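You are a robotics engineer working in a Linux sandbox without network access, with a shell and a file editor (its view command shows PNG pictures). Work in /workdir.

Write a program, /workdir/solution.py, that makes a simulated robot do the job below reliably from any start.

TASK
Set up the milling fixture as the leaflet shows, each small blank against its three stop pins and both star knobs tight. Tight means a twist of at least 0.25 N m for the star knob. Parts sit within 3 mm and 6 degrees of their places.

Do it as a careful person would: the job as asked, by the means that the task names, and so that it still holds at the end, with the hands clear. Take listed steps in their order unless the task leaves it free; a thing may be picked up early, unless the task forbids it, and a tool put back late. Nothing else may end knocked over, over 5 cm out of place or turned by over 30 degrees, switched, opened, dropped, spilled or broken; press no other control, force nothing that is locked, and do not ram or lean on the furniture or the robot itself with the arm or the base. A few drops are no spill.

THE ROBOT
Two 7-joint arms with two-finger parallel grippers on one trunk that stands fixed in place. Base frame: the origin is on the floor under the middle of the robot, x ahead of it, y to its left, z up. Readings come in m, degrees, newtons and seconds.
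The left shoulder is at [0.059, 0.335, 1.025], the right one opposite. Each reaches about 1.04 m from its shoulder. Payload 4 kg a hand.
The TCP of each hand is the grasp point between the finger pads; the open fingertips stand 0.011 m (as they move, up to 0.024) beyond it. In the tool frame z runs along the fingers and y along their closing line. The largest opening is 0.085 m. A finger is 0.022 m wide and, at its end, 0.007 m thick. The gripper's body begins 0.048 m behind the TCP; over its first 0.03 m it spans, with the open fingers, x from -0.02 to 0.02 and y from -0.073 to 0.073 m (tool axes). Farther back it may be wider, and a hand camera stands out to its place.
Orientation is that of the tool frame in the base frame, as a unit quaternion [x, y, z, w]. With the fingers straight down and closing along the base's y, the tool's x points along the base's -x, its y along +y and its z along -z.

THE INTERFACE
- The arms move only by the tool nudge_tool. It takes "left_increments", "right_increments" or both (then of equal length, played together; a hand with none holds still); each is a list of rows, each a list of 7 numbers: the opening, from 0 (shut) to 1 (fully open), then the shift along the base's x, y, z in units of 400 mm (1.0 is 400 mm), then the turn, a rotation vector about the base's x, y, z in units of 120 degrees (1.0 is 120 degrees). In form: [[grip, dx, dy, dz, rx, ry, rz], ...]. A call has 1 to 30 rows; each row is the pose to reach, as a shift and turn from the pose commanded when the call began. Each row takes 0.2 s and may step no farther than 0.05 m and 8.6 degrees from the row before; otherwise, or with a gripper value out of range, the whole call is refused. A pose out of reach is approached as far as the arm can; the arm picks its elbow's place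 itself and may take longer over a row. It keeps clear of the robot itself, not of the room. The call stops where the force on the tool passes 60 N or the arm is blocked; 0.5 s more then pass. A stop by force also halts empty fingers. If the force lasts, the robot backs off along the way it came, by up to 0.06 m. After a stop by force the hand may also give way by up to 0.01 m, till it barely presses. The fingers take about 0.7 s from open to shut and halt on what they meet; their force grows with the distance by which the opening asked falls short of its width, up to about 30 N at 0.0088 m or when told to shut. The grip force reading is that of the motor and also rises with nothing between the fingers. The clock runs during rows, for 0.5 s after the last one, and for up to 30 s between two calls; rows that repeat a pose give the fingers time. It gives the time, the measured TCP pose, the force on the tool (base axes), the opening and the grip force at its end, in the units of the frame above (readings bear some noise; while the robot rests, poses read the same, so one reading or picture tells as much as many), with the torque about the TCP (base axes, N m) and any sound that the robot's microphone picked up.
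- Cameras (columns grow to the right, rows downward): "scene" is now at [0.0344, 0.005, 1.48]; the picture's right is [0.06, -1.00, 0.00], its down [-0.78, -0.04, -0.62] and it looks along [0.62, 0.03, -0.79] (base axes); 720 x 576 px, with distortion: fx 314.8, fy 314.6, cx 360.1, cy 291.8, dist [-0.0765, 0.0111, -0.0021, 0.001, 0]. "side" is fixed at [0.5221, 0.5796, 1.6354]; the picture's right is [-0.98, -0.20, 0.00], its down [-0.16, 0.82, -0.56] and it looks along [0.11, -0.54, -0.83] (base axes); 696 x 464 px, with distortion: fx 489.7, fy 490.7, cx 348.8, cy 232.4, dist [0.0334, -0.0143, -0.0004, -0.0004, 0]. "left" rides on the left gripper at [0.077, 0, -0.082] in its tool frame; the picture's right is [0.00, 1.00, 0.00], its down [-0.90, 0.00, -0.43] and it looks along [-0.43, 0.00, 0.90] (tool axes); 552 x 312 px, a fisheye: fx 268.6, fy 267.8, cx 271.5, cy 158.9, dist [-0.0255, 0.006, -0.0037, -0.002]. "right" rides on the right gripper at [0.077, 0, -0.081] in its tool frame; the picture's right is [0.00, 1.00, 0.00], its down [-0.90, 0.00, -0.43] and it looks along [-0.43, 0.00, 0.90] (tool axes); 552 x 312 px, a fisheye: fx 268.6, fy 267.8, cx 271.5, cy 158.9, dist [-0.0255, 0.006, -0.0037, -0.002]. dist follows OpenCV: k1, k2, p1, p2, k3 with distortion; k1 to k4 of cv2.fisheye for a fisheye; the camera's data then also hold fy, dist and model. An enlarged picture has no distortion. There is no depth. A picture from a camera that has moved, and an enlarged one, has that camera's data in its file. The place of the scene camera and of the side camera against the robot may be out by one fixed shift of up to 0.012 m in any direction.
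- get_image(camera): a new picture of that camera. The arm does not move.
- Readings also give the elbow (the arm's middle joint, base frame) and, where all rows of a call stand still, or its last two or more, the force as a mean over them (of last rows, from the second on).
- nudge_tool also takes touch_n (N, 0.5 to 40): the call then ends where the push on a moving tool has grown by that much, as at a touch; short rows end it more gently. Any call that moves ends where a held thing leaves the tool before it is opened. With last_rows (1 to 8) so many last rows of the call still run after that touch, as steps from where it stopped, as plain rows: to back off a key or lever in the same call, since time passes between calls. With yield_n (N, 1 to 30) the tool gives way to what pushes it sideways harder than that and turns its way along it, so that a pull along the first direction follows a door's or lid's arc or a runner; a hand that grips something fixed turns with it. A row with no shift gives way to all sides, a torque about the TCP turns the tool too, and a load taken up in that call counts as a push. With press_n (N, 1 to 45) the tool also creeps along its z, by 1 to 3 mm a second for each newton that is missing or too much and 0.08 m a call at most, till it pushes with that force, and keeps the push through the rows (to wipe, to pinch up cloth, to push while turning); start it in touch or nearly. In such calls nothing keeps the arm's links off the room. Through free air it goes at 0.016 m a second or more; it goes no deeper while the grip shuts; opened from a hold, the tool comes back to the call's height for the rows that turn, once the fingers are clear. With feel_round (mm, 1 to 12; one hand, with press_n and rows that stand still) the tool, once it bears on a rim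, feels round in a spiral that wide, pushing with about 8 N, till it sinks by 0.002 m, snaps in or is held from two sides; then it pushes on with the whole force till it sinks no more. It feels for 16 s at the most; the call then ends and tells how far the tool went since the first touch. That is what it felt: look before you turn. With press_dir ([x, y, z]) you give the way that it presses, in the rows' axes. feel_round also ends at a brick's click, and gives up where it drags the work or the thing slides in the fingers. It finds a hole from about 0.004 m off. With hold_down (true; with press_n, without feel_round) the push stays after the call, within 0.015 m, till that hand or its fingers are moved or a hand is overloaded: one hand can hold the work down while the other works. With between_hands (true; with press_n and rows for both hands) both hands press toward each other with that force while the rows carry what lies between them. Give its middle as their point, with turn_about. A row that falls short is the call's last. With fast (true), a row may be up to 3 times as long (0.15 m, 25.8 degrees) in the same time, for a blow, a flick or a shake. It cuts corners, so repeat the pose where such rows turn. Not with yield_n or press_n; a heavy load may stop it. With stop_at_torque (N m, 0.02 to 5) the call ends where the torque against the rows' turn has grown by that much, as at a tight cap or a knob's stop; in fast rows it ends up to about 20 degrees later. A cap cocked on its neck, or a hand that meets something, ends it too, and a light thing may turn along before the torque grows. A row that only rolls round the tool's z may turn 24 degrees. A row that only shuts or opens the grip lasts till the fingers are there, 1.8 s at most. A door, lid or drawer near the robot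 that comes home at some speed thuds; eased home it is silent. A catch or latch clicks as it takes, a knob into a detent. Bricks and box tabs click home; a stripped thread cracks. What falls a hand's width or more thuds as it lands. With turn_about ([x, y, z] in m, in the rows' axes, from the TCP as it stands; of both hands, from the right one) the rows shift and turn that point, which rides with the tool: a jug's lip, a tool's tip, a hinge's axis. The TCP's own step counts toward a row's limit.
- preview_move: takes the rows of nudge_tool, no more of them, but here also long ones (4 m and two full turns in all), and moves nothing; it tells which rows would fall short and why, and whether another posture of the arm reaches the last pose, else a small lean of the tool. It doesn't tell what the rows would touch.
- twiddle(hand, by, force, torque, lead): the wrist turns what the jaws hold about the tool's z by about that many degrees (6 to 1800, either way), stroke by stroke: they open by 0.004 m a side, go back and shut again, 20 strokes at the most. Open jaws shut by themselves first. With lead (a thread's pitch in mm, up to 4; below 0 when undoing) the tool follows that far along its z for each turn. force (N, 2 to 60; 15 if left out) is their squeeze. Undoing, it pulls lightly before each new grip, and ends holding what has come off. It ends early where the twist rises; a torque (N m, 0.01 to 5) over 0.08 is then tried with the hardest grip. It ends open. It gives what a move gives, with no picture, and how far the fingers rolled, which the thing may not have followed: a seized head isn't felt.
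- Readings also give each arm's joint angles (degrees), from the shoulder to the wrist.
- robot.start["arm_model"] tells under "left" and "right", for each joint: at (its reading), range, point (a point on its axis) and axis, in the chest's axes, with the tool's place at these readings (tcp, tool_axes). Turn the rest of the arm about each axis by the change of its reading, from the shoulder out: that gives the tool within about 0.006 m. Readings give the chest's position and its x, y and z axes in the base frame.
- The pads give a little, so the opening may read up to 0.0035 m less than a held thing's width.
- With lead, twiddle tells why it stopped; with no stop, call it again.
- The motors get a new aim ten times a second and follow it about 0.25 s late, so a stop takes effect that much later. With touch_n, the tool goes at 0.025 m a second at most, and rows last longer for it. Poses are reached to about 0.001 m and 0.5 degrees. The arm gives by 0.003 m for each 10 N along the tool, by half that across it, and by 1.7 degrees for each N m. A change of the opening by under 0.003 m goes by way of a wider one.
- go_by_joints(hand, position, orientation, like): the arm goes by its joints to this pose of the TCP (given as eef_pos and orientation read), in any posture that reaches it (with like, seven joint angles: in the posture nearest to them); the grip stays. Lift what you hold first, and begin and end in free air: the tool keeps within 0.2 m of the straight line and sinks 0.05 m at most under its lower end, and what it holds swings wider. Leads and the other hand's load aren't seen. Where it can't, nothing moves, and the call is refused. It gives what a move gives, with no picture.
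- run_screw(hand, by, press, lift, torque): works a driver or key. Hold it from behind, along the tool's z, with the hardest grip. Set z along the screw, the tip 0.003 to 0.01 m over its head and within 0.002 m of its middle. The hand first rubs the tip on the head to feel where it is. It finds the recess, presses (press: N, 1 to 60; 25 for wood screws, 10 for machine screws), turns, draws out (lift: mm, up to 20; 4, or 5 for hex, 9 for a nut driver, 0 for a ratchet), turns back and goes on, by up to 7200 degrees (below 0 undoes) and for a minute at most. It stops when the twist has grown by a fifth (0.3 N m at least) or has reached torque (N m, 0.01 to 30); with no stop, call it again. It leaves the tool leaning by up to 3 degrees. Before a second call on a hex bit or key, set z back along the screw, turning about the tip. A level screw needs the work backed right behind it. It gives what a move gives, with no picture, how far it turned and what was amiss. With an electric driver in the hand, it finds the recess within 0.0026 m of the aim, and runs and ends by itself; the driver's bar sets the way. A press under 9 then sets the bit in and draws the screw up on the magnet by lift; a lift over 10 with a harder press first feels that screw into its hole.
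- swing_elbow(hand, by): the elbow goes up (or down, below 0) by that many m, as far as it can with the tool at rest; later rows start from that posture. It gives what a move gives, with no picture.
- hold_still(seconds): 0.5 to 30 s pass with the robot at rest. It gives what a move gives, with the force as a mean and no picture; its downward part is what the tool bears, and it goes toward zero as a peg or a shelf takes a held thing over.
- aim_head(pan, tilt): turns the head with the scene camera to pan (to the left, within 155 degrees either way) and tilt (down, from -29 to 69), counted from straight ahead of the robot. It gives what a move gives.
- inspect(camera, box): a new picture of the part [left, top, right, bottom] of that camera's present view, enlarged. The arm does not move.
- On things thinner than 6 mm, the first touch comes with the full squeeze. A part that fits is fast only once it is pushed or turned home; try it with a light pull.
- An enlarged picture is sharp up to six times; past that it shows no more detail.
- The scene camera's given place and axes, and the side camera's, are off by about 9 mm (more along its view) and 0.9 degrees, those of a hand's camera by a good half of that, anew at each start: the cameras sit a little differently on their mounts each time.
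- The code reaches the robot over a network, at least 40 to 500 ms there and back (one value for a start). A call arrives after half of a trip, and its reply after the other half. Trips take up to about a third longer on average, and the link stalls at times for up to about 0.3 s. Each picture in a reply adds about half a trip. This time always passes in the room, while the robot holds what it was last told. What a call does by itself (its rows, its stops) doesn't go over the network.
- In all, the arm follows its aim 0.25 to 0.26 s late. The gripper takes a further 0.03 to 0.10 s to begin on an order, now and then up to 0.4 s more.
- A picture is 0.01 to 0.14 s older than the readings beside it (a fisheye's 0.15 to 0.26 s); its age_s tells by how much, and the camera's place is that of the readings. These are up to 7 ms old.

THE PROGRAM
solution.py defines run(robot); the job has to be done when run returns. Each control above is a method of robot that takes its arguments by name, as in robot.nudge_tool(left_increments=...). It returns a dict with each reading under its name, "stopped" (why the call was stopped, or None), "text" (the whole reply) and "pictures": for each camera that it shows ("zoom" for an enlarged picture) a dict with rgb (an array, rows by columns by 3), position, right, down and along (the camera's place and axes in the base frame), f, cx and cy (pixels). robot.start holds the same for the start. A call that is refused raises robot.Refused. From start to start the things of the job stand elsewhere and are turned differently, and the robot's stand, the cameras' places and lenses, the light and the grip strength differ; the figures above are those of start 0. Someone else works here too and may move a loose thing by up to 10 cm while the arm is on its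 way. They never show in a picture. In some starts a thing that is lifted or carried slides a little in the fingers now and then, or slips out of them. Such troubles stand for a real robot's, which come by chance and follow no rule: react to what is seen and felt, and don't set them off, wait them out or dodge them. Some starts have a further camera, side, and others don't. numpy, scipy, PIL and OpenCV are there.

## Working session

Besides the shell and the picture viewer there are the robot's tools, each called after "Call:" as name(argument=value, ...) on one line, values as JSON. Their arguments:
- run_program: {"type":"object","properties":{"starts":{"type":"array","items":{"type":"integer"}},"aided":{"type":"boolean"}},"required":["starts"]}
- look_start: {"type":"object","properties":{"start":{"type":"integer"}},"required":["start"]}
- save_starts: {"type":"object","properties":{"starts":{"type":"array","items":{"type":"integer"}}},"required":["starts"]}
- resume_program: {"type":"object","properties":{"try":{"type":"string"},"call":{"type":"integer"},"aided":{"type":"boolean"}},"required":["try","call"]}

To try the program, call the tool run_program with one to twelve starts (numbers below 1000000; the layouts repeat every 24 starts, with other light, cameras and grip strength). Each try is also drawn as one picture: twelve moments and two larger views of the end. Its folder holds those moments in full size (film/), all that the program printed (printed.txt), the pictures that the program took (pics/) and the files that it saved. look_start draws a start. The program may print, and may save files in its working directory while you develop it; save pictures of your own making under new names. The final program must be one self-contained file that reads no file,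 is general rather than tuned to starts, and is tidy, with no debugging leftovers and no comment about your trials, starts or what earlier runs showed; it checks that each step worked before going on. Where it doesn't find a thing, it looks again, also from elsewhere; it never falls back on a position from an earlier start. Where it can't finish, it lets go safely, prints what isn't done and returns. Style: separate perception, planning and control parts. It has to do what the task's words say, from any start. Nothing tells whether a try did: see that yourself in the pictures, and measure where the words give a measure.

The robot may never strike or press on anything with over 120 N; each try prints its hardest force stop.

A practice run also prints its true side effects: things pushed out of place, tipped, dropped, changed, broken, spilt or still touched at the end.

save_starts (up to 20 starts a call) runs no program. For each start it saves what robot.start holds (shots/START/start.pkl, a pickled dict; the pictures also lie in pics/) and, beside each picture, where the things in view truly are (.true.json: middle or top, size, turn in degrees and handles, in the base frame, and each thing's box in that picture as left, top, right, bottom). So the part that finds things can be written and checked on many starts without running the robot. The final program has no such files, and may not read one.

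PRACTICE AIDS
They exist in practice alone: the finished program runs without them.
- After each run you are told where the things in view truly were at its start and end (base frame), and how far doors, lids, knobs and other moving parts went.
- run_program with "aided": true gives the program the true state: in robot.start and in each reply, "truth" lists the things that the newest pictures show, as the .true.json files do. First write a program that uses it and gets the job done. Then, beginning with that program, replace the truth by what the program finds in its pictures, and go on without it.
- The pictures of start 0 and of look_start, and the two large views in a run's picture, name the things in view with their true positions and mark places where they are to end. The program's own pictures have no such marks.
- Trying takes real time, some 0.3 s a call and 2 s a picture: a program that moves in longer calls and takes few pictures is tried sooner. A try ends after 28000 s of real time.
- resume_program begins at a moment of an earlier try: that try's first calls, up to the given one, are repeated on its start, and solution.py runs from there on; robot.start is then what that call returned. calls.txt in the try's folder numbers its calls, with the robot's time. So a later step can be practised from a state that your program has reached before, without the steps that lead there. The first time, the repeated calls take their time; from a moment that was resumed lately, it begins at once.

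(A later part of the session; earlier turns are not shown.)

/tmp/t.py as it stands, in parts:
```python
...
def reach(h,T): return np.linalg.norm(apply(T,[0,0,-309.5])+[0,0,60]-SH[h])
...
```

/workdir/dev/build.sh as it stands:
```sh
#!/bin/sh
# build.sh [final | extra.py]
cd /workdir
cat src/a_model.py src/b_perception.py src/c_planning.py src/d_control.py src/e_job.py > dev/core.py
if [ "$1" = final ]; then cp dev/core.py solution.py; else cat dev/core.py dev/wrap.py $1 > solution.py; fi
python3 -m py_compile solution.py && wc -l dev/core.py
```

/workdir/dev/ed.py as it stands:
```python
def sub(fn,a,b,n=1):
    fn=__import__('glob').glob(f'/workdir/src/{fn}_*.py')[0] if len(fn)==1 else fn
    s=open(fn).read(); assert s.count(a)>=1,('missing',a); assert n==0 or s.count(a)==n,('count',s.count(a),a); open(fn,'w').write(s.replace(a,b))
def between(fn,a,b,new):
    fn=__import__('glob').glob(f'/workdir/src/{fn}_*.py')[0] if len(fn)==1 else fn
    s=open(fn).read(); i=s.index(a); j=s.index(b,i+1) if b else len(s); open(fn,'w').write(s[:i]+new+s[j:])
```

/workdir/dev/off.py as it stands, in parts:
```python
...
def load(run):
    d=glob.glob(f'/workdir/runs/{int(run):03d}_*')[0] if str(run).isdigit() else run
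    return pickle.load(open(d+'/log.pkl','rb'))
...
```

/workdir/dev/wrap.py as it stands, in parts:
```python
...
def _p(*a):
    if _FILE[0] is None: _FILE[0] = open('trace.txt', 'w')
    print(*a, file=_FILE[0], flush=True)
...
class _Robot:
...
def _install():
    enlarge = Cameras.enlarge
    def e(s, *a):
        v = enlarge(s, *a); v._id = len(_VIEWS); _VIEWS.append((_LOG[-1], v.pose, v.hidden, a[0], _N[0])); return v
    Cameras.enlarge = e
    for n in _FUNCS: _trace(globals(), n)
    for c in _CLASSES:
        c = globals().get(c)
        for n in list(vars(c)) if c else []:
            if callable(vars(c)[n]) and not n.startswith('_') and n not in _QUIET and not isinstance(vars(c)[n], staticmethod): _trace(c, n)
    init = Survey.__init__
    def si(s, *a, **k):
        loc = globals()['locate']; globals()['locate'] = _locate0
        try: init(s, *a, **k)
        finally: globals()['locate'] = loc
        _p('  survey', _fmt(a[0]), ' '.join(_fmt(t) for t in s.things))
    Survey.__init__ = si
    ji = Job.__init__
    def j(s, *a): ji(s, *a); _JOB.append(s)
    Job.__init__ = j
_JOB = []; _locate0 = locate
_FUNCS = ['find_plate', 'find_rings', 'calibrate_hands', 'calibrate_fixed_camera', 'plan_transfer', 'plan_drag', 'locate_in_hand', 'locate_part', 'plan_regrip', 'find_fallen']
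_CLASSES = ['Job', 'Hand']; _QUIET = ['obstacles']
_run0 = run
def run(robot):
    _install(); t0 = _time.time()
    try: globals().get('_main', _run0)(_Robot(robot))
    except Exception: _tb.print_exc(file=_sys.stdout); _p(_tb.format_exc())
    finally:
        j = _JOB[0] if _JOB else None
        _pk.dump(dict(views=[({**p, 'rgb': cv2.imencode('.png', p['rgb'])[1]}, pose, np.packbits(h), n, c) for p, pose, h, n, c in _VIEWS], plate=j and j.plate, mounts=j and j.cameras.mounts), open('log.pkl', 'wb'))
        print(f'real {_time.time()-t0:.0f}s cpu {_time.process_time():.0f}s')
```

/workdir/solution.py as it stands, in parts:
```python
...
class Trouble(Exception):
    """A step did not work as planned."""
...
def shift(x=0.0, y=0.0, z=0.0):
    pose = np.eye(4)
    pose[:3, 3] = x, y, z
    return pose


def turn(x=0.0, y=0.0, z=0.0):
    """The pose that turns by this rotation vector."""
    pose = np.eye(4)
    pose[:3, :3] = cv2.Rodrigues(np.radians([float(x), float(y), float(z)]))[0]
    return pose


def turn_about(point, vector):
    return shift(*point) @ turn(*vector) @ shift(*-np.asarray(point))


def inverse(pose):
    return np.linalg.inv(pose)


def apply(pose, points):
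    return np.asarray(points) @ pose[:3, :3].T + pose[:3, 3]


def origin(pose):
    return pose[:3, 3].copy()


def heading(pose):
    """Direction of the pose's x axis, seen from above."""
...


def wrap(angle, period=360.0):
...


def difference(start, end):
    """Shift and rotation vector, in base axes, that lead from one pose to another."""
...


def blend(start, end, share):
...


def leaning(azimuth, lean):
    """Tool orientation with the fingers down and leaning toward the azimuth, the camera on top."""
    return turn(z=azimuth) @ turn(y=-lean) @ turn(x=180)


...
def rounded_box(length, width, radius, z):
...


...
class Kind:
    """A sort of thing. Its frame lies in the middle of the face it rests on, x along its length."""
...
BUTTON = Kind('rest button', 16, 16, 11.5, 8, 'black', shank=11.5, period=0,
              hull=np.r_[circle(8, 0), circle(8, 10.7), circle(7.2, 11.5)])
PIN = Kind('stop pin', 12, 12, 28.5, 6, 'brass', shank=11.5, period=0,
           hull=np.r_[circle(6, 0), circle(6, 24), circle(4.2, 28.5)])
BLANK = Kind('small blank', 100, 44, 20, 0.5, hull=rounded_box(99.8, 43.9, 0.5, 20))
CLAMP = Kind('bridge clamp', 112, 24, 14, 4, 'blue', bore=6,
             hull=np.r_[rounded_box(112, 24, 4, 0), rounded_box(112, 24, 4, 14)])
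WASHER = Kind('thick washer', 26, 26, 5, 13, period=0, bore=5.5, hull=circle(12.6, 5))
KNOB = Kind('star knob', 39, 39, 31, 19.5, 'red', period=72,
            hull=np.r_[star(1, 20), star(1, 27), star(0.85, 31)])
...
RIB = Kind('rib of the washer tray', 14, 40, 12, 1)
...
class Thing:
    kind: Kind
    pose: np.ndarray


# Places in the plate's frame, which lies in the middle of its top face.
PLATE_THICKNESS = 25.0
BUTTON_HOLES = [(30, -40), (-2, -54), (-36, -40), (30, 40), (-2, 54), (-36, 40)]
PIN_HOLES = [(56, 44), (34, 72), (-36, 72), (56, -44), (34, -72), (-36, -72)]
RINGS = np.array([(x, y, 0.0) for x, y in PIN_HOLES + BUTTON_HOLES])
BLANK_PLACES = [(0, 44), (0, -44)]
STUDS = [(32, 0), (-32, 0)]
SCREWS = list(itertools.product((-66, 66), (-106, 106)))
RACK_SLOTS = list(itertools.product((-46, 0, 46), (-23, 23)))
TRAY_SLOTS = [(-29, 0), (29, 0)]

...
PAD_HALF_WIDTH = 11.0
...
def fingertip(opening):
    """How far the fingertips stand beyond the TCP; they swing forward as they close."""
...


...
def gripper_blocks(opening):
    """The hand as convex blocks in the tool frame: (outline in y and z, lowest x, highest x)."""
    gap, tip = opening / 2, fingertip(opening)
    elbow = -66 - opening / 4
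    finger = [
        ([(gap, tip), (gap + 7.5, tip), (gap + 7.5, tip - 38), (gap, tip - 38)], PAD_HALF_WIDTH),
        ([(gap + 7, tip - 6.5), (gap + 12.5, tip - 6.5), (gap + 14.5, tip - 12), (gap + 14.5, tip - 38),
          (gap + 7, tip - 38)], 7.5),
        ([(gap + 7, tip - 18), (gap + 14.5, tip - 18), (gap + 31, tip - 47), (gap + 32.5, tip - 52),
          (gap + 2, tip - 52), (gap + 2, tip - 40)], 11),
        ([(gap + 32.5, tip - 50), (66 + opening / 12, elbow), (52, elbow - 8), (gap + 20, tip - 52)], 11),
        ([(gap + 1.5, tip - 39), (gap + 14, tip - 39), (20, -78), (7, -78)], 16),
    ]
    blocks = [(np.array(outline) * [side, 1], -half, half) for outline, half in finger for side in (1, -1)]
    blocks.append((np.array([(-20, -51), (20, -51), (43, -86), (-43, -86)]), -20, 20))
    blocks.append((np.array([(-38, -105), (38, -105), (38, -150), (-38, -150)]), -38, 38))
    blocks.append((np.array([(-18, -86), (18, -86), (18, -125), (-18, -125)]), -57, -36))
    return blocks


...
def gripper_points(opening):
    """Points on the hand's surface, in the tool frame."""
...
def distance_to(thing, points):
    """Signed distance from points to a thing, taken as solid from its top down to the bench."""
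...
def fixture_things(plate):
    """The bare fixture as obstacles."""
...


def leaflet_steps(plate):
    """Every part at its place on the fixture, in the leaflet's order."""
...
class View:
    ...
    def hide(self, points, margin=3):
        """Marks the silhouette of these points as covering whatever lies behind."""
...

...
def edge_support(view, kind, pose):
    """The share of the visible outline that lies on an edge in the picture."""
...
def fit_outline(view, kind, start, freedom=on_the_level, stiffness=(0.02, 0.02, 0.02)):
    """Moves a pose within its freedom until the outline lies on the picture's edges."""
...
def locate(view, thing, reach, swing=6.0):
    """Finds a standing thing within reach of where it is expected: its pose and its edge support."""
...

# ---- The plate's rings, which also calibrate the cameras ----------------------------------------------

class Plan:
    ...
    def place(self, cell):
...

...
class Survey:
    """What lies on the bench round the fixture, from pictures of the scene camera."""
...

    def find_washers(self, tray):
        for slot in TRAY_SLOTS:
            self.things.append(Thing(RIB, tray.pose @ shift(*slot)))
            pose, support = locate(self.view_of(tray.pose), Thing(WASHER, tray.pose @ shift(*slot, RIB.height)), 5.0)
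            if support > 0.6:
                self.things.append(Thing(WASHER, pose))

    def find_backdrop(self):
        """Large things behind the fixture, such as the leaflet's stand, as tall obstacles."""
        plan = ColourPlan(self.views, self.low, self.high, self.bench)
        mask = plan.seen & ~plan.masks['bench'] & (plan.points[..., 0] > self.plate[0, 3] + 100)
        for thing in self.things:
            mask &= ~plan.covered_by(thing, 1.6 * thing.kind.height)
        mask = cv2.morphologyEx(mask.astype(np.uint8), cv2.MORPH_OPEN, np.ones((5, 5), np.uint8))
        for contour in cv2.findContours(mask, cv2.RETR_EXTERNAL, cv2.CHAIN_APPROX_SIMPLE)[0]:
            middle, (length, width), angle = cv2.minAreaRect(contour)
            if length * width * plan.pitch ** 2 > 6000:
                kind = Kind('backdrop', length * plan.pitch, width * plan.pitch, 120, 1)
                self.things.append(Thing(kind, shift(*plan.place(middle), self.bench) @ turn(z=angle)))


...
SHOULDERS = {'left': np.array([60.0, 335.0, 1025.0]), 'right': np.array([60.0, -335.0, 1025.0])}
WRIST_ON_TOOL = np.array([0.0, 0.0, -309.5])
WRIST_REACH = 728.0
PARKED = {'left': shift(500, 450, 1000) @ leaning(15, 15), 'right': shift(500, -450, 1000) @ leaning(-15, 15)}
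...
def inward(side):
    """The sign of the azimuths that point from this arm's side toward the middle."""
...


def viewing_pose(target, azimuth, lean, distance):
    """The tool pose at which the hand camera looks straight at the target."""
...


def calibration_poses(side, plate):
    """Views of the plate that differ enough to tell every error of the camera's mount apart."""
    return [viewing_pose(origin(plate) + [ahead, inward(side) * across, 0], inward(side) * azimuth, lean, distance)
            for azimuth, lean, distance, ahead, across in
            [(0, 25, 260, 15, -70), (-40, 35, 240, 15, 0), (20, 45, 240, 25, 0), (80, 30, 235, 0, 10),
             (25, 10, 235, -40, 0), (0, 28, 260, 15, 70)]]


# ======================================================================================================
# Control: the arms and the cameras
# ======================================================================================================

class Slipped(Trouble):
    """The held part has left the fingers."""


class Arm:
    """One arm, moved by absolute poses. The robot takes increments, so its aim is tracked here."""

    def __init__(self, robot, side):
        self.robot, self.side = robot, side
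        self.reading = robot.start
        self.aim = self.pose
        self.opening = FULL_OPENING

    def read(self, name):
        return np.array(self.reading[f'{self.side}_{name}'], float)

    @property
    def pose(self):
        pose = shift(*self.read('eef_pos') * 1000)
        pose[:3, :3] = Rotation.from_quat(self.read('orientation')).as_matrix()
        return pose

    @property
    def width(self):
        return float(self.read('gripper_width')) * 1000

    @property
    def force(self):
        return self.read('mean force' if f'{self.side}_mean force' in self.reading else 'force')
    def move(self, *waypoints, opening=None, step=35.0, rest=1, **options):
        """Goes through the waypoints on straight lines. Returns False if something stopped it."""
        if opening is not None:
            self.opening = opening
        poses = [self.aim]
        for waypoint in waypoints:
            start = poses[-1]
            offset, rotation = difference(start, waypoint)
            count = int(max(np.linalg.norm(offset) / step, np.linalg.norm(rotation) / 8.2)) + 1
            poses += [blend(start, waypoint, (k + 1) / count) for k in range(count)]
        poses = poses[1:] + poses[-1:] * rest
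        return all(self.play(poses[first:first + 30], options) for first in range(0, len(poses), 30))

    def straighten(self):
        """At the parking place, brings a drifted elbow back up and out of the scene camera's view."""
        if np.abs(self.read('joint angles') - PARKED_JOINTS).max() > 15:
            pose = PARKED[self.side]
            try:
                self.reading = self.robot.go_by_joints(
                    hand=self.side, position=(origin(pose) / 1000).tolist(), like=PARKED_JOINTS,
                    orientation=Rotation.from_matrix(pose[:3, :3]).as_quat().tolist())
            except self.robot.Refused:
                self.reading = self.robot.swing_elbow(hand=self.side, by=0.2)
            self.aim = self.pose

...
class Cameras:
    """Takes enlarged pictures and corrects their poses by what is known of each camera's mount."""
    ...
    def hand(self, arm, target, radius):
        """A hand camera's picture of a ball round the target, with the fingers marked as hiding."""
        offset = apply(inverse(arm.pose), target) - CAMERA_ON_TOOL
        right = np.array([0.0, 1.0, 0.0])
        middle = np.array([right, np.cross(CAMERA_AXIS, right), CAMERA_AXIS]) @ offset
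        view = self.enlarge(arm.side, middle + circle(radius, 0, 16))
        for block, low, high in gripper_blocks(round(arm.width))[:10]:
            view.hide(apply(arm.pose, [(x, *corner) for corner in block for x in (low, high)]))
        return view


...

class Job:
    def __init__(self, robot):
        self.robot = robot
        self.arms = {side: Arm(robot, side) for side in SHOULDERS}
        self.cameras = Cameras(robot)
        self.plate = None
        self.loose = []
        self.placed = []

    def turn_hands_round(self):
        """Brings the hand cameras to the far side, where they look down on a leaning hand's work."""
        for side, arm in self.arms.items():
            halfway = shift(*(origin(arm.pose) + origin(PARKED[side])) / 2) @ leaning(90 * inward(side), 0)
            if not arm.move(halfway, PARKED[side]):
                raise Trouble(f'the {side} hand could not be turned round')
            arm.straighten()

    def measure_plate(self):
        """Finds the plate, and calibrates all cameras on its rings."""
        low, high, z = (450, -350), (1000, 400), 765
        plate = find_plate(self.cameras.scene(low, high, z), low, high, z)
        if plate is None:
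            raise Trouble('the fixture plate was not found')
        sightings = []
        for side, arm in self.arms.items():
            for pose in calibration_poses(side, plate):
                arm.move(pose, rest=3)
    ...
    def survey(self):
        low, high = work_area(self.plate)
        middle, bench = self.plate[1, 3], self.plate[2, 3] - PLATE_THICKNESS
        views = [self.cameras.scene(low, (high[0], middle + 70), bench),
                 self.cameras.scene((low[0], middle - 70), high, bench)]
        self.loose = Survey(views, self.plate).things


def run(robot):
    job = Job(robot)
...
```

View /tmp/m1.png

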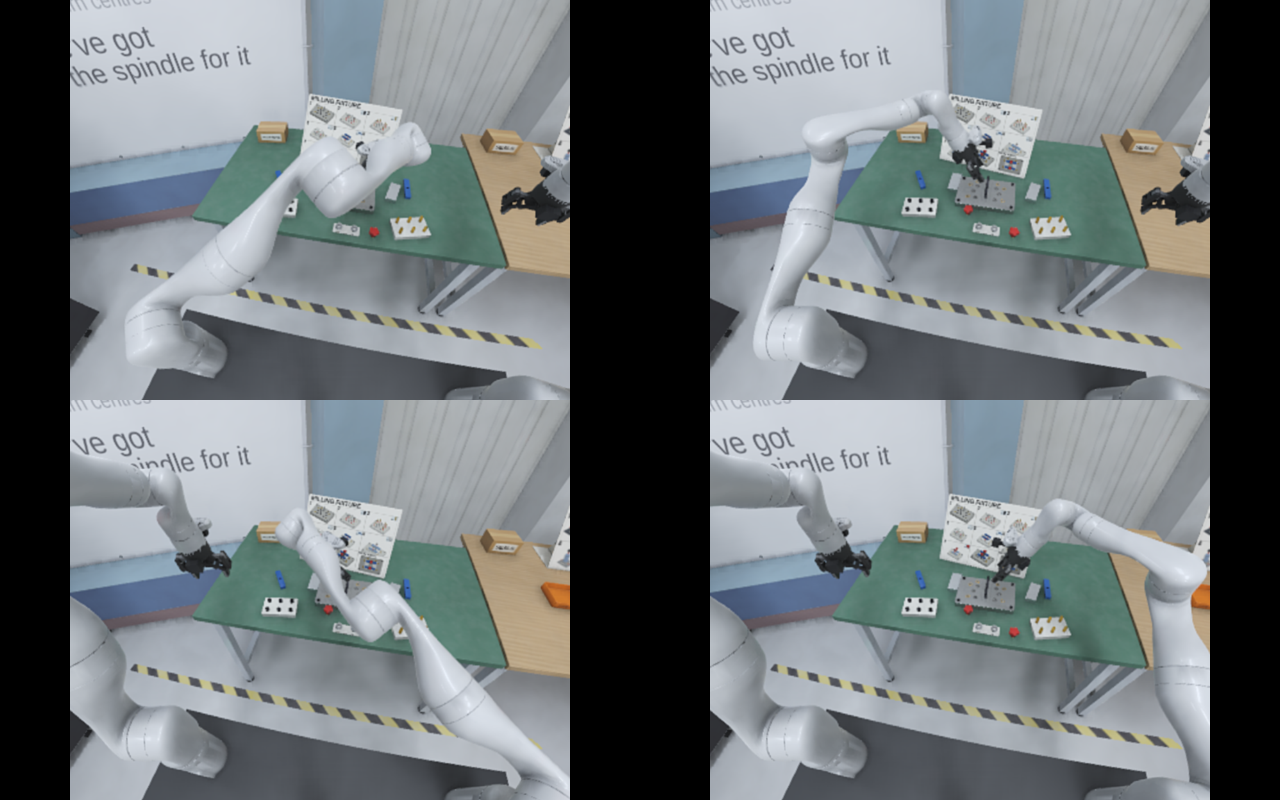

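```bash
cd /workdir/dev && python3 - <<'E'
from ed import *
sub('a',"""    blocks.append((np.array([(-18, -86), (18, -86), (18, -125), (-18, -125)]), -57, -36))
""","""    blocks.append((np.array([(-18, -86), (18, -86), (18, -125), (-18, -125)]), -57, -36))
    blocks.append((np.array([(-22, -72), (22, -72), (22, -115), (-22, -115)]), 50, 104))
""")
sub('a','''def leaning(azimuth, lean):''','''def raised(pose, height):
    return shift(z=height) @ pose


def leaning(azimuth, lean):''')
between('b',"    def find_washers(self, tray):","    def find_backdrop",'''    def find_washers(self, tray):
        """Washers hardly show from afar, so each rib is taken to bear one until a hand has looked."""
        for slot in TRAY_SLOTS:
            self.things += [Thing(RIB, tray.pose @ shift(*slot)), Thing(WASHER, tray.pose @ shift(*slot, RIB.height))]

''')
between('c',"def calibration_poses",None,'''def calibration_poses(side, plate):
    """Views of the plate that differ enough to tell every error of the camera's mount apart."""
    return [viewing_pose(origin(plate) + [ahead, inward(side) * across, 0], inward(side) * azimuth, lean, distance)
            for azimuth, lean, distance, ahead, across in
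            [(0, 25, 260, 15, -70), (80, 30, 235, 0, 10), (25, 10, 235, -40, 0), (10, 28, 260, 15, 70),
             (-30, 33, 240, 15, 0), (20, 40, 240, 25, 0)]]


@dataclass(frozen=True)
class Grasp:
    """How the fingers take a kind of part."""
    width: float                # between the pads
    low: float                  # height of the pads' lowest corner over the part's resting face
    ahead: tuple                # choices for how far the fingertips stand ahead of the part's middle
    azimuths: tuple             # choices for the direction of the tool's lean, in the part's frame
    entry: float                # height over its place at which the part meets its hole, pins or stud


ALL_ROUND = tuple(range(0, 360, 15))
GRASPS = {BUTTON: Grasp(16, 1.8, (5,), ALL_ROUND, 11.5),
          PIN: Grasp(12, 10, (5,), ALL_ROUND, 11.5),
          BLANK: Grasp(44, 4, (6, 12, 0), (0, 180), 17),
          CLAMP: Grasp(24, 2.5, (4, -8), (0, 180), 26.5),
          WASHER: Grasp(26, -3, (4,), ALL_ROUND, 12.5),
          KNOB: Grasp(36, 13, (4,), tuple(range(18, 378, 36)), 7.5)}
LEANS = (22, 15, 29, 36, 43)
LEAST_CLEARANCE = 1.5


@dataclass
class Transfer:
    """A part's way from where it lies to where it belongs."""
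    side: str
    part: Thing
    grip: np.ndarray            # the tool's pose in the part's frame
    opening: float              # of the fingers, as they come down round the part
    target: np.ndarray          # the part's pose at its place
    cost: float


def grip_on(kind, azimuth, lean, ahead):
    """The tool's pose in the frame of a standing part."""
    grasp = GRASPS[kind]
    tips = shift(ahead, 0, grasp.low + PAD_HALF_WIDTH * np.sin(np.radians(lean)))
    return turn(z=azimuth) @ tips @ leaning(0, lean) @ shift(z=-fingertip(grasp.width))


def clearance(points, obstacles):
    """The least distance from the points to any of the obstacles, up to 30 mm."""
    low, high = points.min(axis=0), points.max(axis=0)
    least = 30.0
    for thing in obstacles:
        gap = np.linalg.norm((origin(thing.pose).clip(low, high) - origin(thing.pose))[:2])
        if gap < np.hypot(thing.kind.length, thing.kind.width) / 2 + least:
            near = points[points[:, 2] < thing.top + least]
            least = distance_to(thing, near).min(initial=least)
    return least


def strain(side, tool):
    """How awkward a tool pose is for an arm; infinite where it is out of reach."""
    wrist = apply(tool, WRIST_ON_TOOL) - SHOULDERS[side]
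    twist = abs(wrap(heading(tool) - np.degrees(np.arctan2(wrist[1], wrist[0]))))
    stretch = max(np.linalg.norm(wrist), np.linalg.norm(wrist + [0, 0, 60])) - WRIST_REACH
    if stretch > 0 or twist > 115:
        return np.inf
    return (twist / 70) ** 2 + max(0.0, 1 + stretch / 25) + max(0.0, inward(side) * wrist[1] - 350) / 100


def pose_cost(side, tool, opening, obstacles):
    """The strain of a tool pose, plus a price for coming near to things."""
    cost = strain(side, tool)
    if np.isfinite(cost):
        room = clearance(apply(tool, gripper_points(opening)), obstacles)
        cost += np.inf if room < LEAST_CLEARANCE else 0.1 * max(0.0, 9 - room) ** 2
    return cost


def beside(pose, obstacles, low=0.0):
    """The obstacles that fingers can meet at a part with this pose: those higher than its support."""
    return [thing for thing in obstacles if thing.top > pose[2, 3] + min(low, 1.0)]


def plan_transfer(parts, goal, obstacles):
    """The easiest way to bring one of the parts to the goal, or None if there is none."""
    kind, grasp = goal.kind, GRASPS[goal.kind]
    opening = grasp.width + 7
    best = None
    for side, lean, ahead in itertools.product(SHOULDERS, LEANS, grasp.ahead):
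        def easiest(pose, azimuths, others):
            return min((pose_cost(side, pose @ grip_on(kind, azimuth, lean, ahead), opening, others), azimuth)
                       for azimuth in azimuths)

        cost, at_goal = easiest(goal.pose, ALL_ROUND if kind is KNOB else grasp.azimuths, beside(goal.pose, obstacles))
        cost += ((lean - LEANS[0]) / 12) ** 2 + 0.5 * grasp.ahead.index(ahead)
        for part in parts:
            if cost >= (best.cost if best else np.inf):
                break
            others = beside(part.pose, [thing for thing in obstacles if thing is not part], grasp.low)
            more, at_part = easiest(part.pose, grasp.azimuths, others)
            if cost + more < (best.cost if best else np.inf):
                grip = grip_on(kind, at_part, lean, ahead)
                room = clearance(apply(part.pose @ grip, gripper_points(opening)), others)
                best = Transfer(side, part, grip, opening + round(np.clip(room - 3.5, 0, 9)),
                                goal.pose @ turn(z=at_goal - at_part), cost + more)
    return best


def plan_path(start, end, points, obstacles):
    """Waypoints up, across and down, as low as keeps these points of the tool's frame well clear."""
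    offset, rotation = difference(start, end)
    shares = np.linspace(0, 1, int(np.linalg.norm(offset) / 12 + np.linalg.norm(rotation) / 10) + 2)
    lowest = min(start[2, 3], end[2, 3])
    for level in np.arange(lowest, lowest + 200, 10):
        first, last = (raised(pose, max(0.0, level - pose[2, 3])) for pose in (start, end))
        if all(clearance(apply(blend(first, last, share), points), obstacles) > 14 for share in shares):
            break
    return [first, last, end]


''')
sub('a','''    kind: Kind
    pose: np.ndarray
''','''    kind: Kind
    pose: np.ndarray

    @property
    def top(self):
        return self.pose[2, 3] + self.kind.height

    def points(self):
        """Points round its top and bottom."""
        kind = self.kind
        rim = rounded_box(kind.length, kind.width, kind.corner, 0)
        rim = np.concatenate([rim * [scale, 1, 1] for scale in (1, 0.6, 0.2)])
        return apply(self.pose, np.r_[rim + [0, 0, kind.height], rim - [0, 0, kind.shank]])
''')
sub('d','''            count = int(max(np.linalg.norm(offset) / step, np.linalg.norm(rotation) / 8.2)) + 1
            poses += [blend(start, waypoint, (k + 1) / count) for k in range(count)]
        poses = poses[1:] + poses[-1:] * rest
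''','''            count = int(np.ceil(max(np.linalg.norm(offset) / step, np.linalg.norm(rotation) / 8.2) - 1e-3))
            poses += [blend(start, waypoint, (k + 1) / count) for k in range(count)]
        poses = poses[1:] + poses[-1:] * rest
''')
sub('d','''    def straighten(self):''','''    def settle(self, pose):
        """Makes up for what the arm is still off a nearby pose."""
        for _ in range(2):
            offset, rotation = difference(self.pose, pose)
            if np.abs(offset).max() > 0.65 or np.abs(rotation).max() > 0.45:
                self.aim = self.pose
                self.move(pose, step=10.0)

    def straighten(self):''')
between('d',"        for block, low, high in gripper_blocks(round(arm.width))[:10]:",None,'''        for block, low, high in gripper_blocks(round(arm.width))[:11]:
            view.hide(apply(arm.pose, [(x, *corner) for corner in block for x in (low, high)]))
        return view


class Hand:
    """What one arm and its camera can do with a part."""

    def __init__(self, arm, cameras):
        self.arm, self.cameras = arm, cameras
        self.held = None            # the part between the fingers, with its pose in the tool frame

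    def travel(self, pose, obstacles, opening=None):
        """Goes over the obstacles to a pose in free air."""
        arm = self.arm
        points = gripper_points(round(max(arm.width, opening or 0)))[::3]
        if self.held:
            points = np.r_[points, self.held.points()]
        arrived = arm.move(*plan_path(arm.aim, pose, points, obstacles), opening=opening, rest=2)
        self.check_hold()
        if not arrived and np.linalg.norm(difference(arm.pose, pose)[0]) > 5:
            raise Trouble(f'the {arm.side} hand was stopped on its way')

    def check_hold(self):
        if self.held and self.arm.width < 4:
            self.held = None
            raise Slipped('a part slipped out of the fingers')

    def look(self, thing, reach, obstacles=()):
        """Where a thing stands, within reach of where it is expected; None if it is not there."""
        kind = thing.kind
        view = self.cameras.hand(self.arm, apply(thing.pose, [0, 0, kind.height / 2]), kind.length / 2 + reach + 12)
        pose, support = locate(view, thing, reach, 36.0 if kind is KNOB else 6.0)
        return pose if support > 0.6 else None

    def pick(self, transfer, obstacles):
        arm, part = self.arm, transfer.part
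        above = part.kind.height + 15
        self.travel(raised(part.pose @ transfer.grip, above), obstacles, transfer.opening)
        seen = self.look(part, 7.0)
        if seen is None:
            raise Trouble(f'the {part.kind.name} is not where it was')
        part.pose = seen
        tool = part.pose @ transfer.grip
        arm.settle(raised(tool, above))
        if not arm.move(raised(arm.aim, tool[2, 3] - arm.pose[2, 3]), step=5.0, touch_n=5.0):
            raise Trouble(f'the fingers met something beside the {part.kind.name}')
        arm.move(opening=0.0, rest=3)
        if abs(arm.width - GRASPS[part.kind].width) > 4:
            raise Trouble(f'the fingers missed the {part.kind.name}')
        held = inverse(arm.pose) @ part.pose
        held[:3, :3], held[1, 3] = transfer.grip[:3, :3].T, 0.0
        self.held = Thing(part.kind, held)
        self.cameras.hand(arm, apply(arm.pose @ held, [0, 0, part.kind.height / 2]), part.kind.length / 2 + 15)
        arm.move(raised(arm.aim, part.kind.shank + 8), step=6.0)
        self.check_hold()

    def bring(self, target, obstacles):
        """Carries the held part to just over where it enters its place."""
        arm, kind = self.arm, self.held.kind
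        over = raised(target, GRASPS[kind].entry + 10)
        self.travel(over @ inverse(self.held.pose), obstacles)
        view = self.cameras.hand(arm, apply(over, [0, 0, kind.height / 2]), kind.length / 2 + 15)
        locate_in_hand(view, arm.pose, self.held)
        arm.settle(over @ inverse(self.held.pose))

    def lower(self, height, touch=5.0):
        """Lowers the held part until it is at this height or bears on something. Returns how far it is short."""
        arm = self.arm
        arm.move(raised(arm.aim, height - (arm.pose @ self.held.pose)[2, 3]), step=2.5, rest=2, touch_n=touch)
        self.check_hold()
        return (arm.pose @ self.held.pose)[2, 3] - height

    def release(self):
        arm = self.arm
        arm.move(opening=arm.width + 7, rest=3)
        self.held = None

    def rise(self, height):
        self.arm.move(raised(self.arm.aim, height), step=12.0, rest=2)


''')
between('e',"class Job:","    def turn_hands_round",'''class Job:
    def __init__(self, robot):
        self.arms = {side: Arm(robot, side) for side in SHOULDERS}
        self.cameras = Cameras(robot)
        self.hands = {side: Hand(arm, self.cameras) for side, arm in self.arms.items()}
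        self.plate = None
        self.loose = []
        self.placed = []

    def obstacles(self):
        return fixture_things(self.plate) + self.loose + self.placed

    def park(self, side):
        arm = self.arms[side]
        if np.linalg.norm(difference(arm.pose, PARKED[side])[0]) > 20:
            self.hands[side].travel(PARKED[side], self.obstacles())
            arm.straighten()

''')
between('e',"def run(robot):",None,'''    def fit(self, goal):
        transfer = plan_transfer([thing for thing in self.loose if thing.kind is goal.kind], goal, self.obstacles())
        if transfer is None:
            raise Trouble(f'no way to take a {goal.kind.name}')
        for side in self.arms:
            if side != transfer.side:
                self.park(side)
        hand = self.hands[transfer.side]
        hand.pick(transfer, self.obstacles())
        self.loose.remove(transfer.part)
        if goal.kind is BLANK:
            toward = self.plate[:3, :3] @ [1, np.sign(apply(inverse(self.plate), origin(goal.pose))[1]), 0]
            hand.bring(shift(*-2.5 * toward) @ transfer.target, self.obstacles())
            hand.lower(goal.pose[2, 3] - 1, 3.0)
            hand.arm.move(shift(*4 * toward) @ hand.arm.aim, step=1.0, rest=3)
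            hand.arm.move(hand.arm.pose, rest=3)
        else:
            hand.bring(transfer.target, self.obstacles())
            hand.lower(goal.pose[2, 3] + (4 if goal.kind is WASHER else -0.5))
        if goal.kind is KNOB:
            raise Trouble('knob')
        hand.release()
        hand.rise(goal.kind.height + 15)
        hand.look(goal, 4.0)
        self.placed.append(goal)


def run(robot):
    job = Job(robot)
    job.turn_hands_round()
    job.measure_plate()
    job.survey()
    for goal in leaflet_steps(job.plate):
        job.fit(goal)
''')
sub('e',"        self.loose = Survey(views, self.plate).things\n\n\n","        self.loose = Survey(views, self.plate).things\n\n")
# harness: snapshots for resuming
sub('wrap.py',"    Job.__init__ = j\n","""    Job.__init__ = j
    fit = Job.fit
    def ft(s, *a):
        _SNAP[_N[0]] = dict(loose=_pack(s.loose), placed=_pack(s.placed)); _p('## snapshot', _N[0], len(s.placed))
        return fit(s, *a)
    Job.fit = ft
    hv = Cameras.hand
    def h(s, arm, *a):
        v = hv(s, arm, *a); hd = _JOB[0].hands[arm.side].held
        _TOOLS[v._id] = (arm.pose, arm.width, hd and _pack([hd])[0]); return v
    Cameras.hand = h
_SNAP = {}; _TOOLS = {}
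def _pack(things): return [(t.kind.name, t.kind.length, t.kind.width, t.kind.height, t.pose.copy()) for t in things]
def _unpack(items):
    known = {k.name: k for k in globals().values() if isinstance(k, Kind)}
    return [Thing(known.get(n) or Kind(n, l, w, h, 1), p) for n, l, w, h, p in items]
def _restore(robot, state):
    robot.start = {**robot.start, 'pictures': {n: {**p, 'rgb': np.zeros(p['rgb'], np.uint8)} for n, p in state['lenses'].items()}}
    job = Job(robot); job.plate = state['plate']; job.cameras.mounts = state['mounts']; _N[0] = state['call']
    job.loose = _unpack(state['loose']); job.placed = _unpack(state['placed'])
    for a in job.arms.values(): a.opening = 0.0 if a.read('gripper_force') > 10 else min(85.0, a.width)
    return job
""")
sub('wrap.py',"mounts=j and j.cameras.mounts)","mounts=j and j.cameras.mounts, snap=_SNAP, tools=_TOOLS, lenses=j and {n: {**p, 'rgb': p['rgb'].shape} for n, p in j.cameras.lenses.items()})")
sub('wrap.py',"_QUIET = ['obstacles']","_QUIET = ['obstacles', 'check_hold', 'park', 'travel', 'rise']")
sub('wrap.py',"_FUNCS = ['find_plate', 'find_rings', ","_FUNCS = ['locate', ")
sub('wrap.py',"""    ji = Job.__init__
""","""    fr = find_rings
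    def fr2(*a):
        loc = globals()['locate']; globals()['locate'] = _locate0
        try: return fr(*a)
        finally: globals()['locate'] = loc
    globals()['find_rings'] = fr2
    ji = Job.__init__
""")
sub('b','''# ---- The plate's rings''','''def locate_in_hand(view, tool, held):
    """The pose of a held part in the tool frame, with its edge support. It can slide and pivot on the pads."""
    def between_the_pads(pose, values):
        pivot = apply(held.pose, [0, 0, held.kind.height / 2])
        return tool @ shift(*values[:3]) @ turn_about(pivot, (0, values[3], 0)) @ inverse(tool) @ pose

    pose = fit_outline(view, held.kind, tool @ held.pose, between_the_pads, (0.1, 1.0, 1.0, 0.5))
    return inverse(tool @ held.pose) @ pose, edge_support(view, held.kind, pose)


# ---- The plate's rings''')
E
cat > resume.py <<'E'
"""resume.py RUN CALL body.py : builds solution.py that restores the job's state at the last snapshot <= CALL and runs body (job, robot in scope)"""
import sys,pickle,base64,os,textwrap
from off import load
L=load(sys.argv[1]); call=int(sys.argv[2]); k=max(c for c in L['snap'] if c<=call)
st=dict(plate=L['plate'],mounts=L['mounts'],lenses=L['lenses'],call=call,**L['snap'][k])
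body=open(sys.argv[3]).read() if len(sys.argv)>3 else "for goal in leaflet_steps(job.plate)[len(job.placed):]:\n    job.fit(goal)\n"
open('/tmp/extra.py','w').write(f"def _main(robot):\n    job = _restore(robot, _pk.loads(__import__('base64').b64decode({base64.b64encode(pickle.dumps(st))!r})))\n"+textwrap.indent(body,'    '))
os.system('/workdir/dev/build.sh /tmp/extra.py')
E
./build.sh; cat > plan_test.py <<'E'
from off import *
import time
for r in sys.argv[1:]:
    L=load(r); vs=[view(L,14,False),view(L,15,False)]; plate=L['plate']; loose=Survey(vs,plate).things; placed=[]
    print(r)
    for g in leaflet_steps(plate):
        t0=time.time(); ob=fixture_things(plate)+loose+placed
        T=plan_transfer([t for t in loose if t.kind is g.kind],g,ob)
        if T is None: print('  NONE',g.kind.name); placed.append(g); continue
        a=T.part.pose@T.grip; b=T.target@T.grip
        loose.remove(T.part); t1=time.time(); ob.remove(T.part)
        P=plan_path(raised(a,20),raised(b,22),gripper_points(20)[::3],ob)
        print(f'  {g.kind.name:13s} {T.side:5s} cost {T.cost:.1f} open {T.opening} lean {np.degrees(np.arccos(-a[2,2])):.0f} az {heading(a):.0f} -> {heading(b):.0f} room {clearance(apply(b,gripper_points(GRASPS[g.kind].width+7)),beside(g.pose,ob)):.1f} z {P[0][2,3]:.0f} {t1-t0:.1f}s {time.time()-t1:.1f}s')
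        placed.append(g)
E
python3 plan_test.py ../runs/008_start4 ../runs/008_start10
```

```text
1069 dev/core.py
../runs/008_start4
  rest button   left  cost 1.3 open 31 lean 29 az -0 -> 15 room 7.7 z 867 0.3s 0.1s
  rest button   left  cost 1.1 open 31 lean 22 az -0 -> 15 room 7.2 z 867 0.2s 0.1s
  rest button   left  cost 1.4 open 31 lean 22 az -0 -> 15 room 6.3 z 867 0.2s 0.1s
  rest button   left  cost 0.0 open 31 lean 22 az -0 -> -30 room 10.3 z 847 0.1s 0.1s
  rest button   left  cost 0.0 open 32 lean 22 az -15 -> -30 room 11.9 z 807 0.1s 0.0s
  rest button   left  cost 0.7 open 32 lean 29 az -15 -> -15 room 7.2 z 847 0.1s 0.1s
  stop pin      right cost 1.1 open 27 lean 29 az 12 -> 45 room 6.4 z 866 0.4s 0.1s
  stop pin      left  cost 0.7 open 28 lean 29 az -63 -> -30 room 7.7 z 866 0.2s 0.1s
  stop pin      right cost 0.1 open 28 lean 22 az 12 -> 45 room 9.2 z 866 0.2s 0.1s
  stop pin      left  cost 0.6 open 28 lean 22 az -63 -> -30 room 7.8 z 816 0.1s 0.0s
  stop pin      right cost 0.3 open 28 lean 22 az 12 -> 15 room 7.3 z 816 0.1s 0.0s
  stop pin      right cost 0.4 open 28 lean 22 az 12 -> 60 room 8.3 z 816 0.1s 0.0s
  small blank   left  cost 0.7 open 60 lean 15 az -21 -> 0 room 7.5 z 829 0.0s 0.0s
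  small blank   right cost 0.9 open 60 lean 15 az -10 -> 0 room 7.5 z 839 0.0s 0.0s
  bridge clamp  left  cost 2.4 open 40 lean 29 az 13 -> -90 room 10.5 z 869 0.0s 0.1s
  bridge clamp  right cost 1.0 open 40 lean 22 az -6 -> 90 room 10.5 z 870 0.0s 0.1s
  thick washer  left  cost 0.2 open 39 lean 22 az -2 -> -30 room 11.5 z 866 0.1s 0.1s
  thick washer  left  cost 0.3 open 39 lean 22 az -2 -> -30 room 11.5 z 866 0.1s 0.1s
  star knob     left  cost 0.2 open 52 lean 22 az 3 -> -30 room 18.4 z 839 0.1s 0.0s
  star knob     left  cost 4.0 open 44 lean 36 az -5 -> -30 room 18.3 z 819 0.1s 0.0s
../runs/008_start10
  rest button   left  cost 1.3 open 32 lean 29 az -10 -> 15 room 7.7 z 857 0.2s 0.1s
  rest button   left  cost 1.2 open 32 lean 22 az -10 -> 15 room 7.2 z 867 0.2s 0.1s
  rest button   left  cost 1.4 open 32 lean 22 az 5 -> 15 room 6.3 z 867 0.2s 0.1s
  rest button   left  cost 0.0 open 32 lean 22 az 5 -> -30 room 10.3 z 847 0.1s 0.1s
  rest button   left  cost 0.0 open 32 lean 22 az -10 -> -30 room 11.9 z 807 0.1s 0.0s
  rest button   left  cost 0.7 open 32 lean 29 az -10 -> -15 room 7.2 z 847 0.1s 0.1s
  stop pin      right cost 1.1 open 28 lean 29 az 8 -> 45 room 6.4 z 865 0.3s 0.1s
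  stop pin      left  cost 1.0 open 27 lean 29 az -67 -> -30 room 7.7 z 855 0.2s 0.1s
  stop pin      right cost 0.1 open 28 lean 22 az 8 -> 45 room 9.2 z 865 0.2s 0.1s
  stop pin      right cost 0.8 open 28 lean 22 az 8 -> 30 room 6.3 z 815 0.1s 0.0s
  stop pin      right cost 0.3 open 28 lean 22 az 8 -> 15 room 7.3 z 825 0.1s 0.0s
  stop pin      right cost 0.4 open 28 lean 22 az 23 -> 60 room 8.3 z 815 0.1s 0.0s
  small blank   left  cost 1.4 open 60 lean 22 az -10 -> -0 room 6.2 z 839 0.0s 0.0s
  small blank   right cost 4.7 open 52 lean 15 az -29 -> -0 room 5.7 z 838 0.0s 0.0s
  bridge clamp  left  cost 2.6 open 40 lean 29 az 24 -> -90 room 10.5 z 869 0.0s 0.2s
  bridge clamp  right cost 1.0 open 40 lean 22 az 3 -> 90 room 10.5 z 869 0.0s 0.1s
  thick washer  left  cost 0.3 open 39 lean 22 az 2 -> -30 room 11.5 z 865 0.1s 0.0s
  thick washer  right cost 0.3 open 38 lean 22 az 2 -> 30 room 11.5 z 865 0.1s 0.1s
  star knob     right cost 0.0 open 52 lean 22 az 33 -> 30 room 18.4 z 808 0.1s 0.0s
  star knob     left  cost 0.0 open 52 lean 22 az -24 -> -30 room 18.4 z 798 0.1s 0.0s
```

Call:
run_program(starts=[4], aided=true)

```text
start 4: the program ran to its end; ended at 127 s after 72 calls; force stops 0; side effects: none; picture: runs/009_start4/film.png
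truly, at the start (base frame, m): rest button middle [0.583, 0.341, 0.759], turned -105.0 degrees; rest button middle [0.571, 0.297, 0.759], turned -105.0 degrees; rest button middle [0.559, 0.253, 0.759], turned -105.0 degrees; rest button middle [0.628, 0.329, 0.759], turned -105.0 degrees; rest button middle [0.616, 0.285, 0.759], turned -105.0 degrees; rest button middle [0.603, 0.241, 0.759], turned -105.0 degrees; stop pin middle [0.561, -0.156, 0.767], turned -93.0 degrees; stop pin middle [0.558, -0.202, 0.767], turned -93.0 degrees; stop pin middle [0.556, -0.248, 0.767], turned -93.0 degrees; stop pin middle [0.607, -0.158, 0.767], turned -93.0 degrees; stop pin middle [0.604, -0.204, 0.767], turned -93.0 degrees; stop pin middle [0.602, -0.25, 0.767], turned -93.0 degrees; small blank middle [0.738, 0.227, 0.75], turned -111.0 degrees; bridge clamp middle [0.822, 0.307, 0.747], turned 13.0 degrees; thick washer middle [0.546, 0.075, 0.754], turned -92.0 degrees; small blank middle [0.772, -0.156, 0.75], turned -100.0 degrees
truly, at the end (base frame, m): rest button middle [0.723, -0.014, 0.765], turned -91.0 degrees; rest button middle [0.571, 0.299, 0.759], turned -90.0 degrees; rest button middle [0.559, 0.254, 0.759], turned -105.0 degrees; rest button middle [0.755, 0.0, 0.765], turned -91.0 degrees; rest button middle [0.615, 0.286, 0.759], turned -105.0 degrees; rest button middle [0.603, 0.242, 0.759], turned -105.0 degrees; stop pin middle [0.561, -0.156, 0.767], turned -93.0 degrees; stop pin middle [0.558, -0.202, 0.767], turned -93.0 degrees; stop pin middle [0.556, -0.248, 0.767], turned -93.0 degrees; stop pin middle [0.607, -0.158, 0.767], turned -93.0 degrees; stop pin middle [0.604, -0.204, 0.767], turned -93.0 degrees; stop pin middle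 [0.602, -0.25, 0.767], turned -93.0 degrees; small blank middle [0.738, 0.227, 0.75], turned -111.0 degrees; bridge clamp middle [0.822, 0.307, 0.747], turned 13.0 degrees; thick washer middle [0.546, 0.075, 0.754], turned -92.0 degrees; small blank middle [0.772, -0.156, 0.75], turned -100.0 degrees
Traceback (most recent call last):
  File "solution.py", line 1178, in run
    try: globals().get('_main', _run0)(_Robot(robot))
         ~~~~~~~~~~~~~~~~~~~~~~~~~~~~~^^^^^^^^^^^^^^^
  File "solution.py", line 1069, in run
    job.fit(goal)
    ~~~~~~~^^^^^^
  File "solution.py", line 1154, in ft
    return fit(s, *a)
  File "solution.py", line 1098, in g
    try: r = f(*a, **k)
             ~^^^^^^^^^
  File "solution.py", line 1044, in fit
    hand.pick(transfer, self.obstacles())
    ~~~~~~~~~^^^^^^^^^^^^^^^^^^^^^^^^^^^^
  File "solution.py", line 1098, in g
    try: r = f(*a, **k)
             ~^^^^^^^^^
  File "solution.py", line 948, in pick
    self.check_hold()
    ~~~~~~~~~~~~~~~^^
  File "solution.py", line 919, in check_hold
    raise Slipped('a part slipped out of the fingers')
<run_path>.Slipped: a part slipped out of the fingers
real 99s cpu 8s
```

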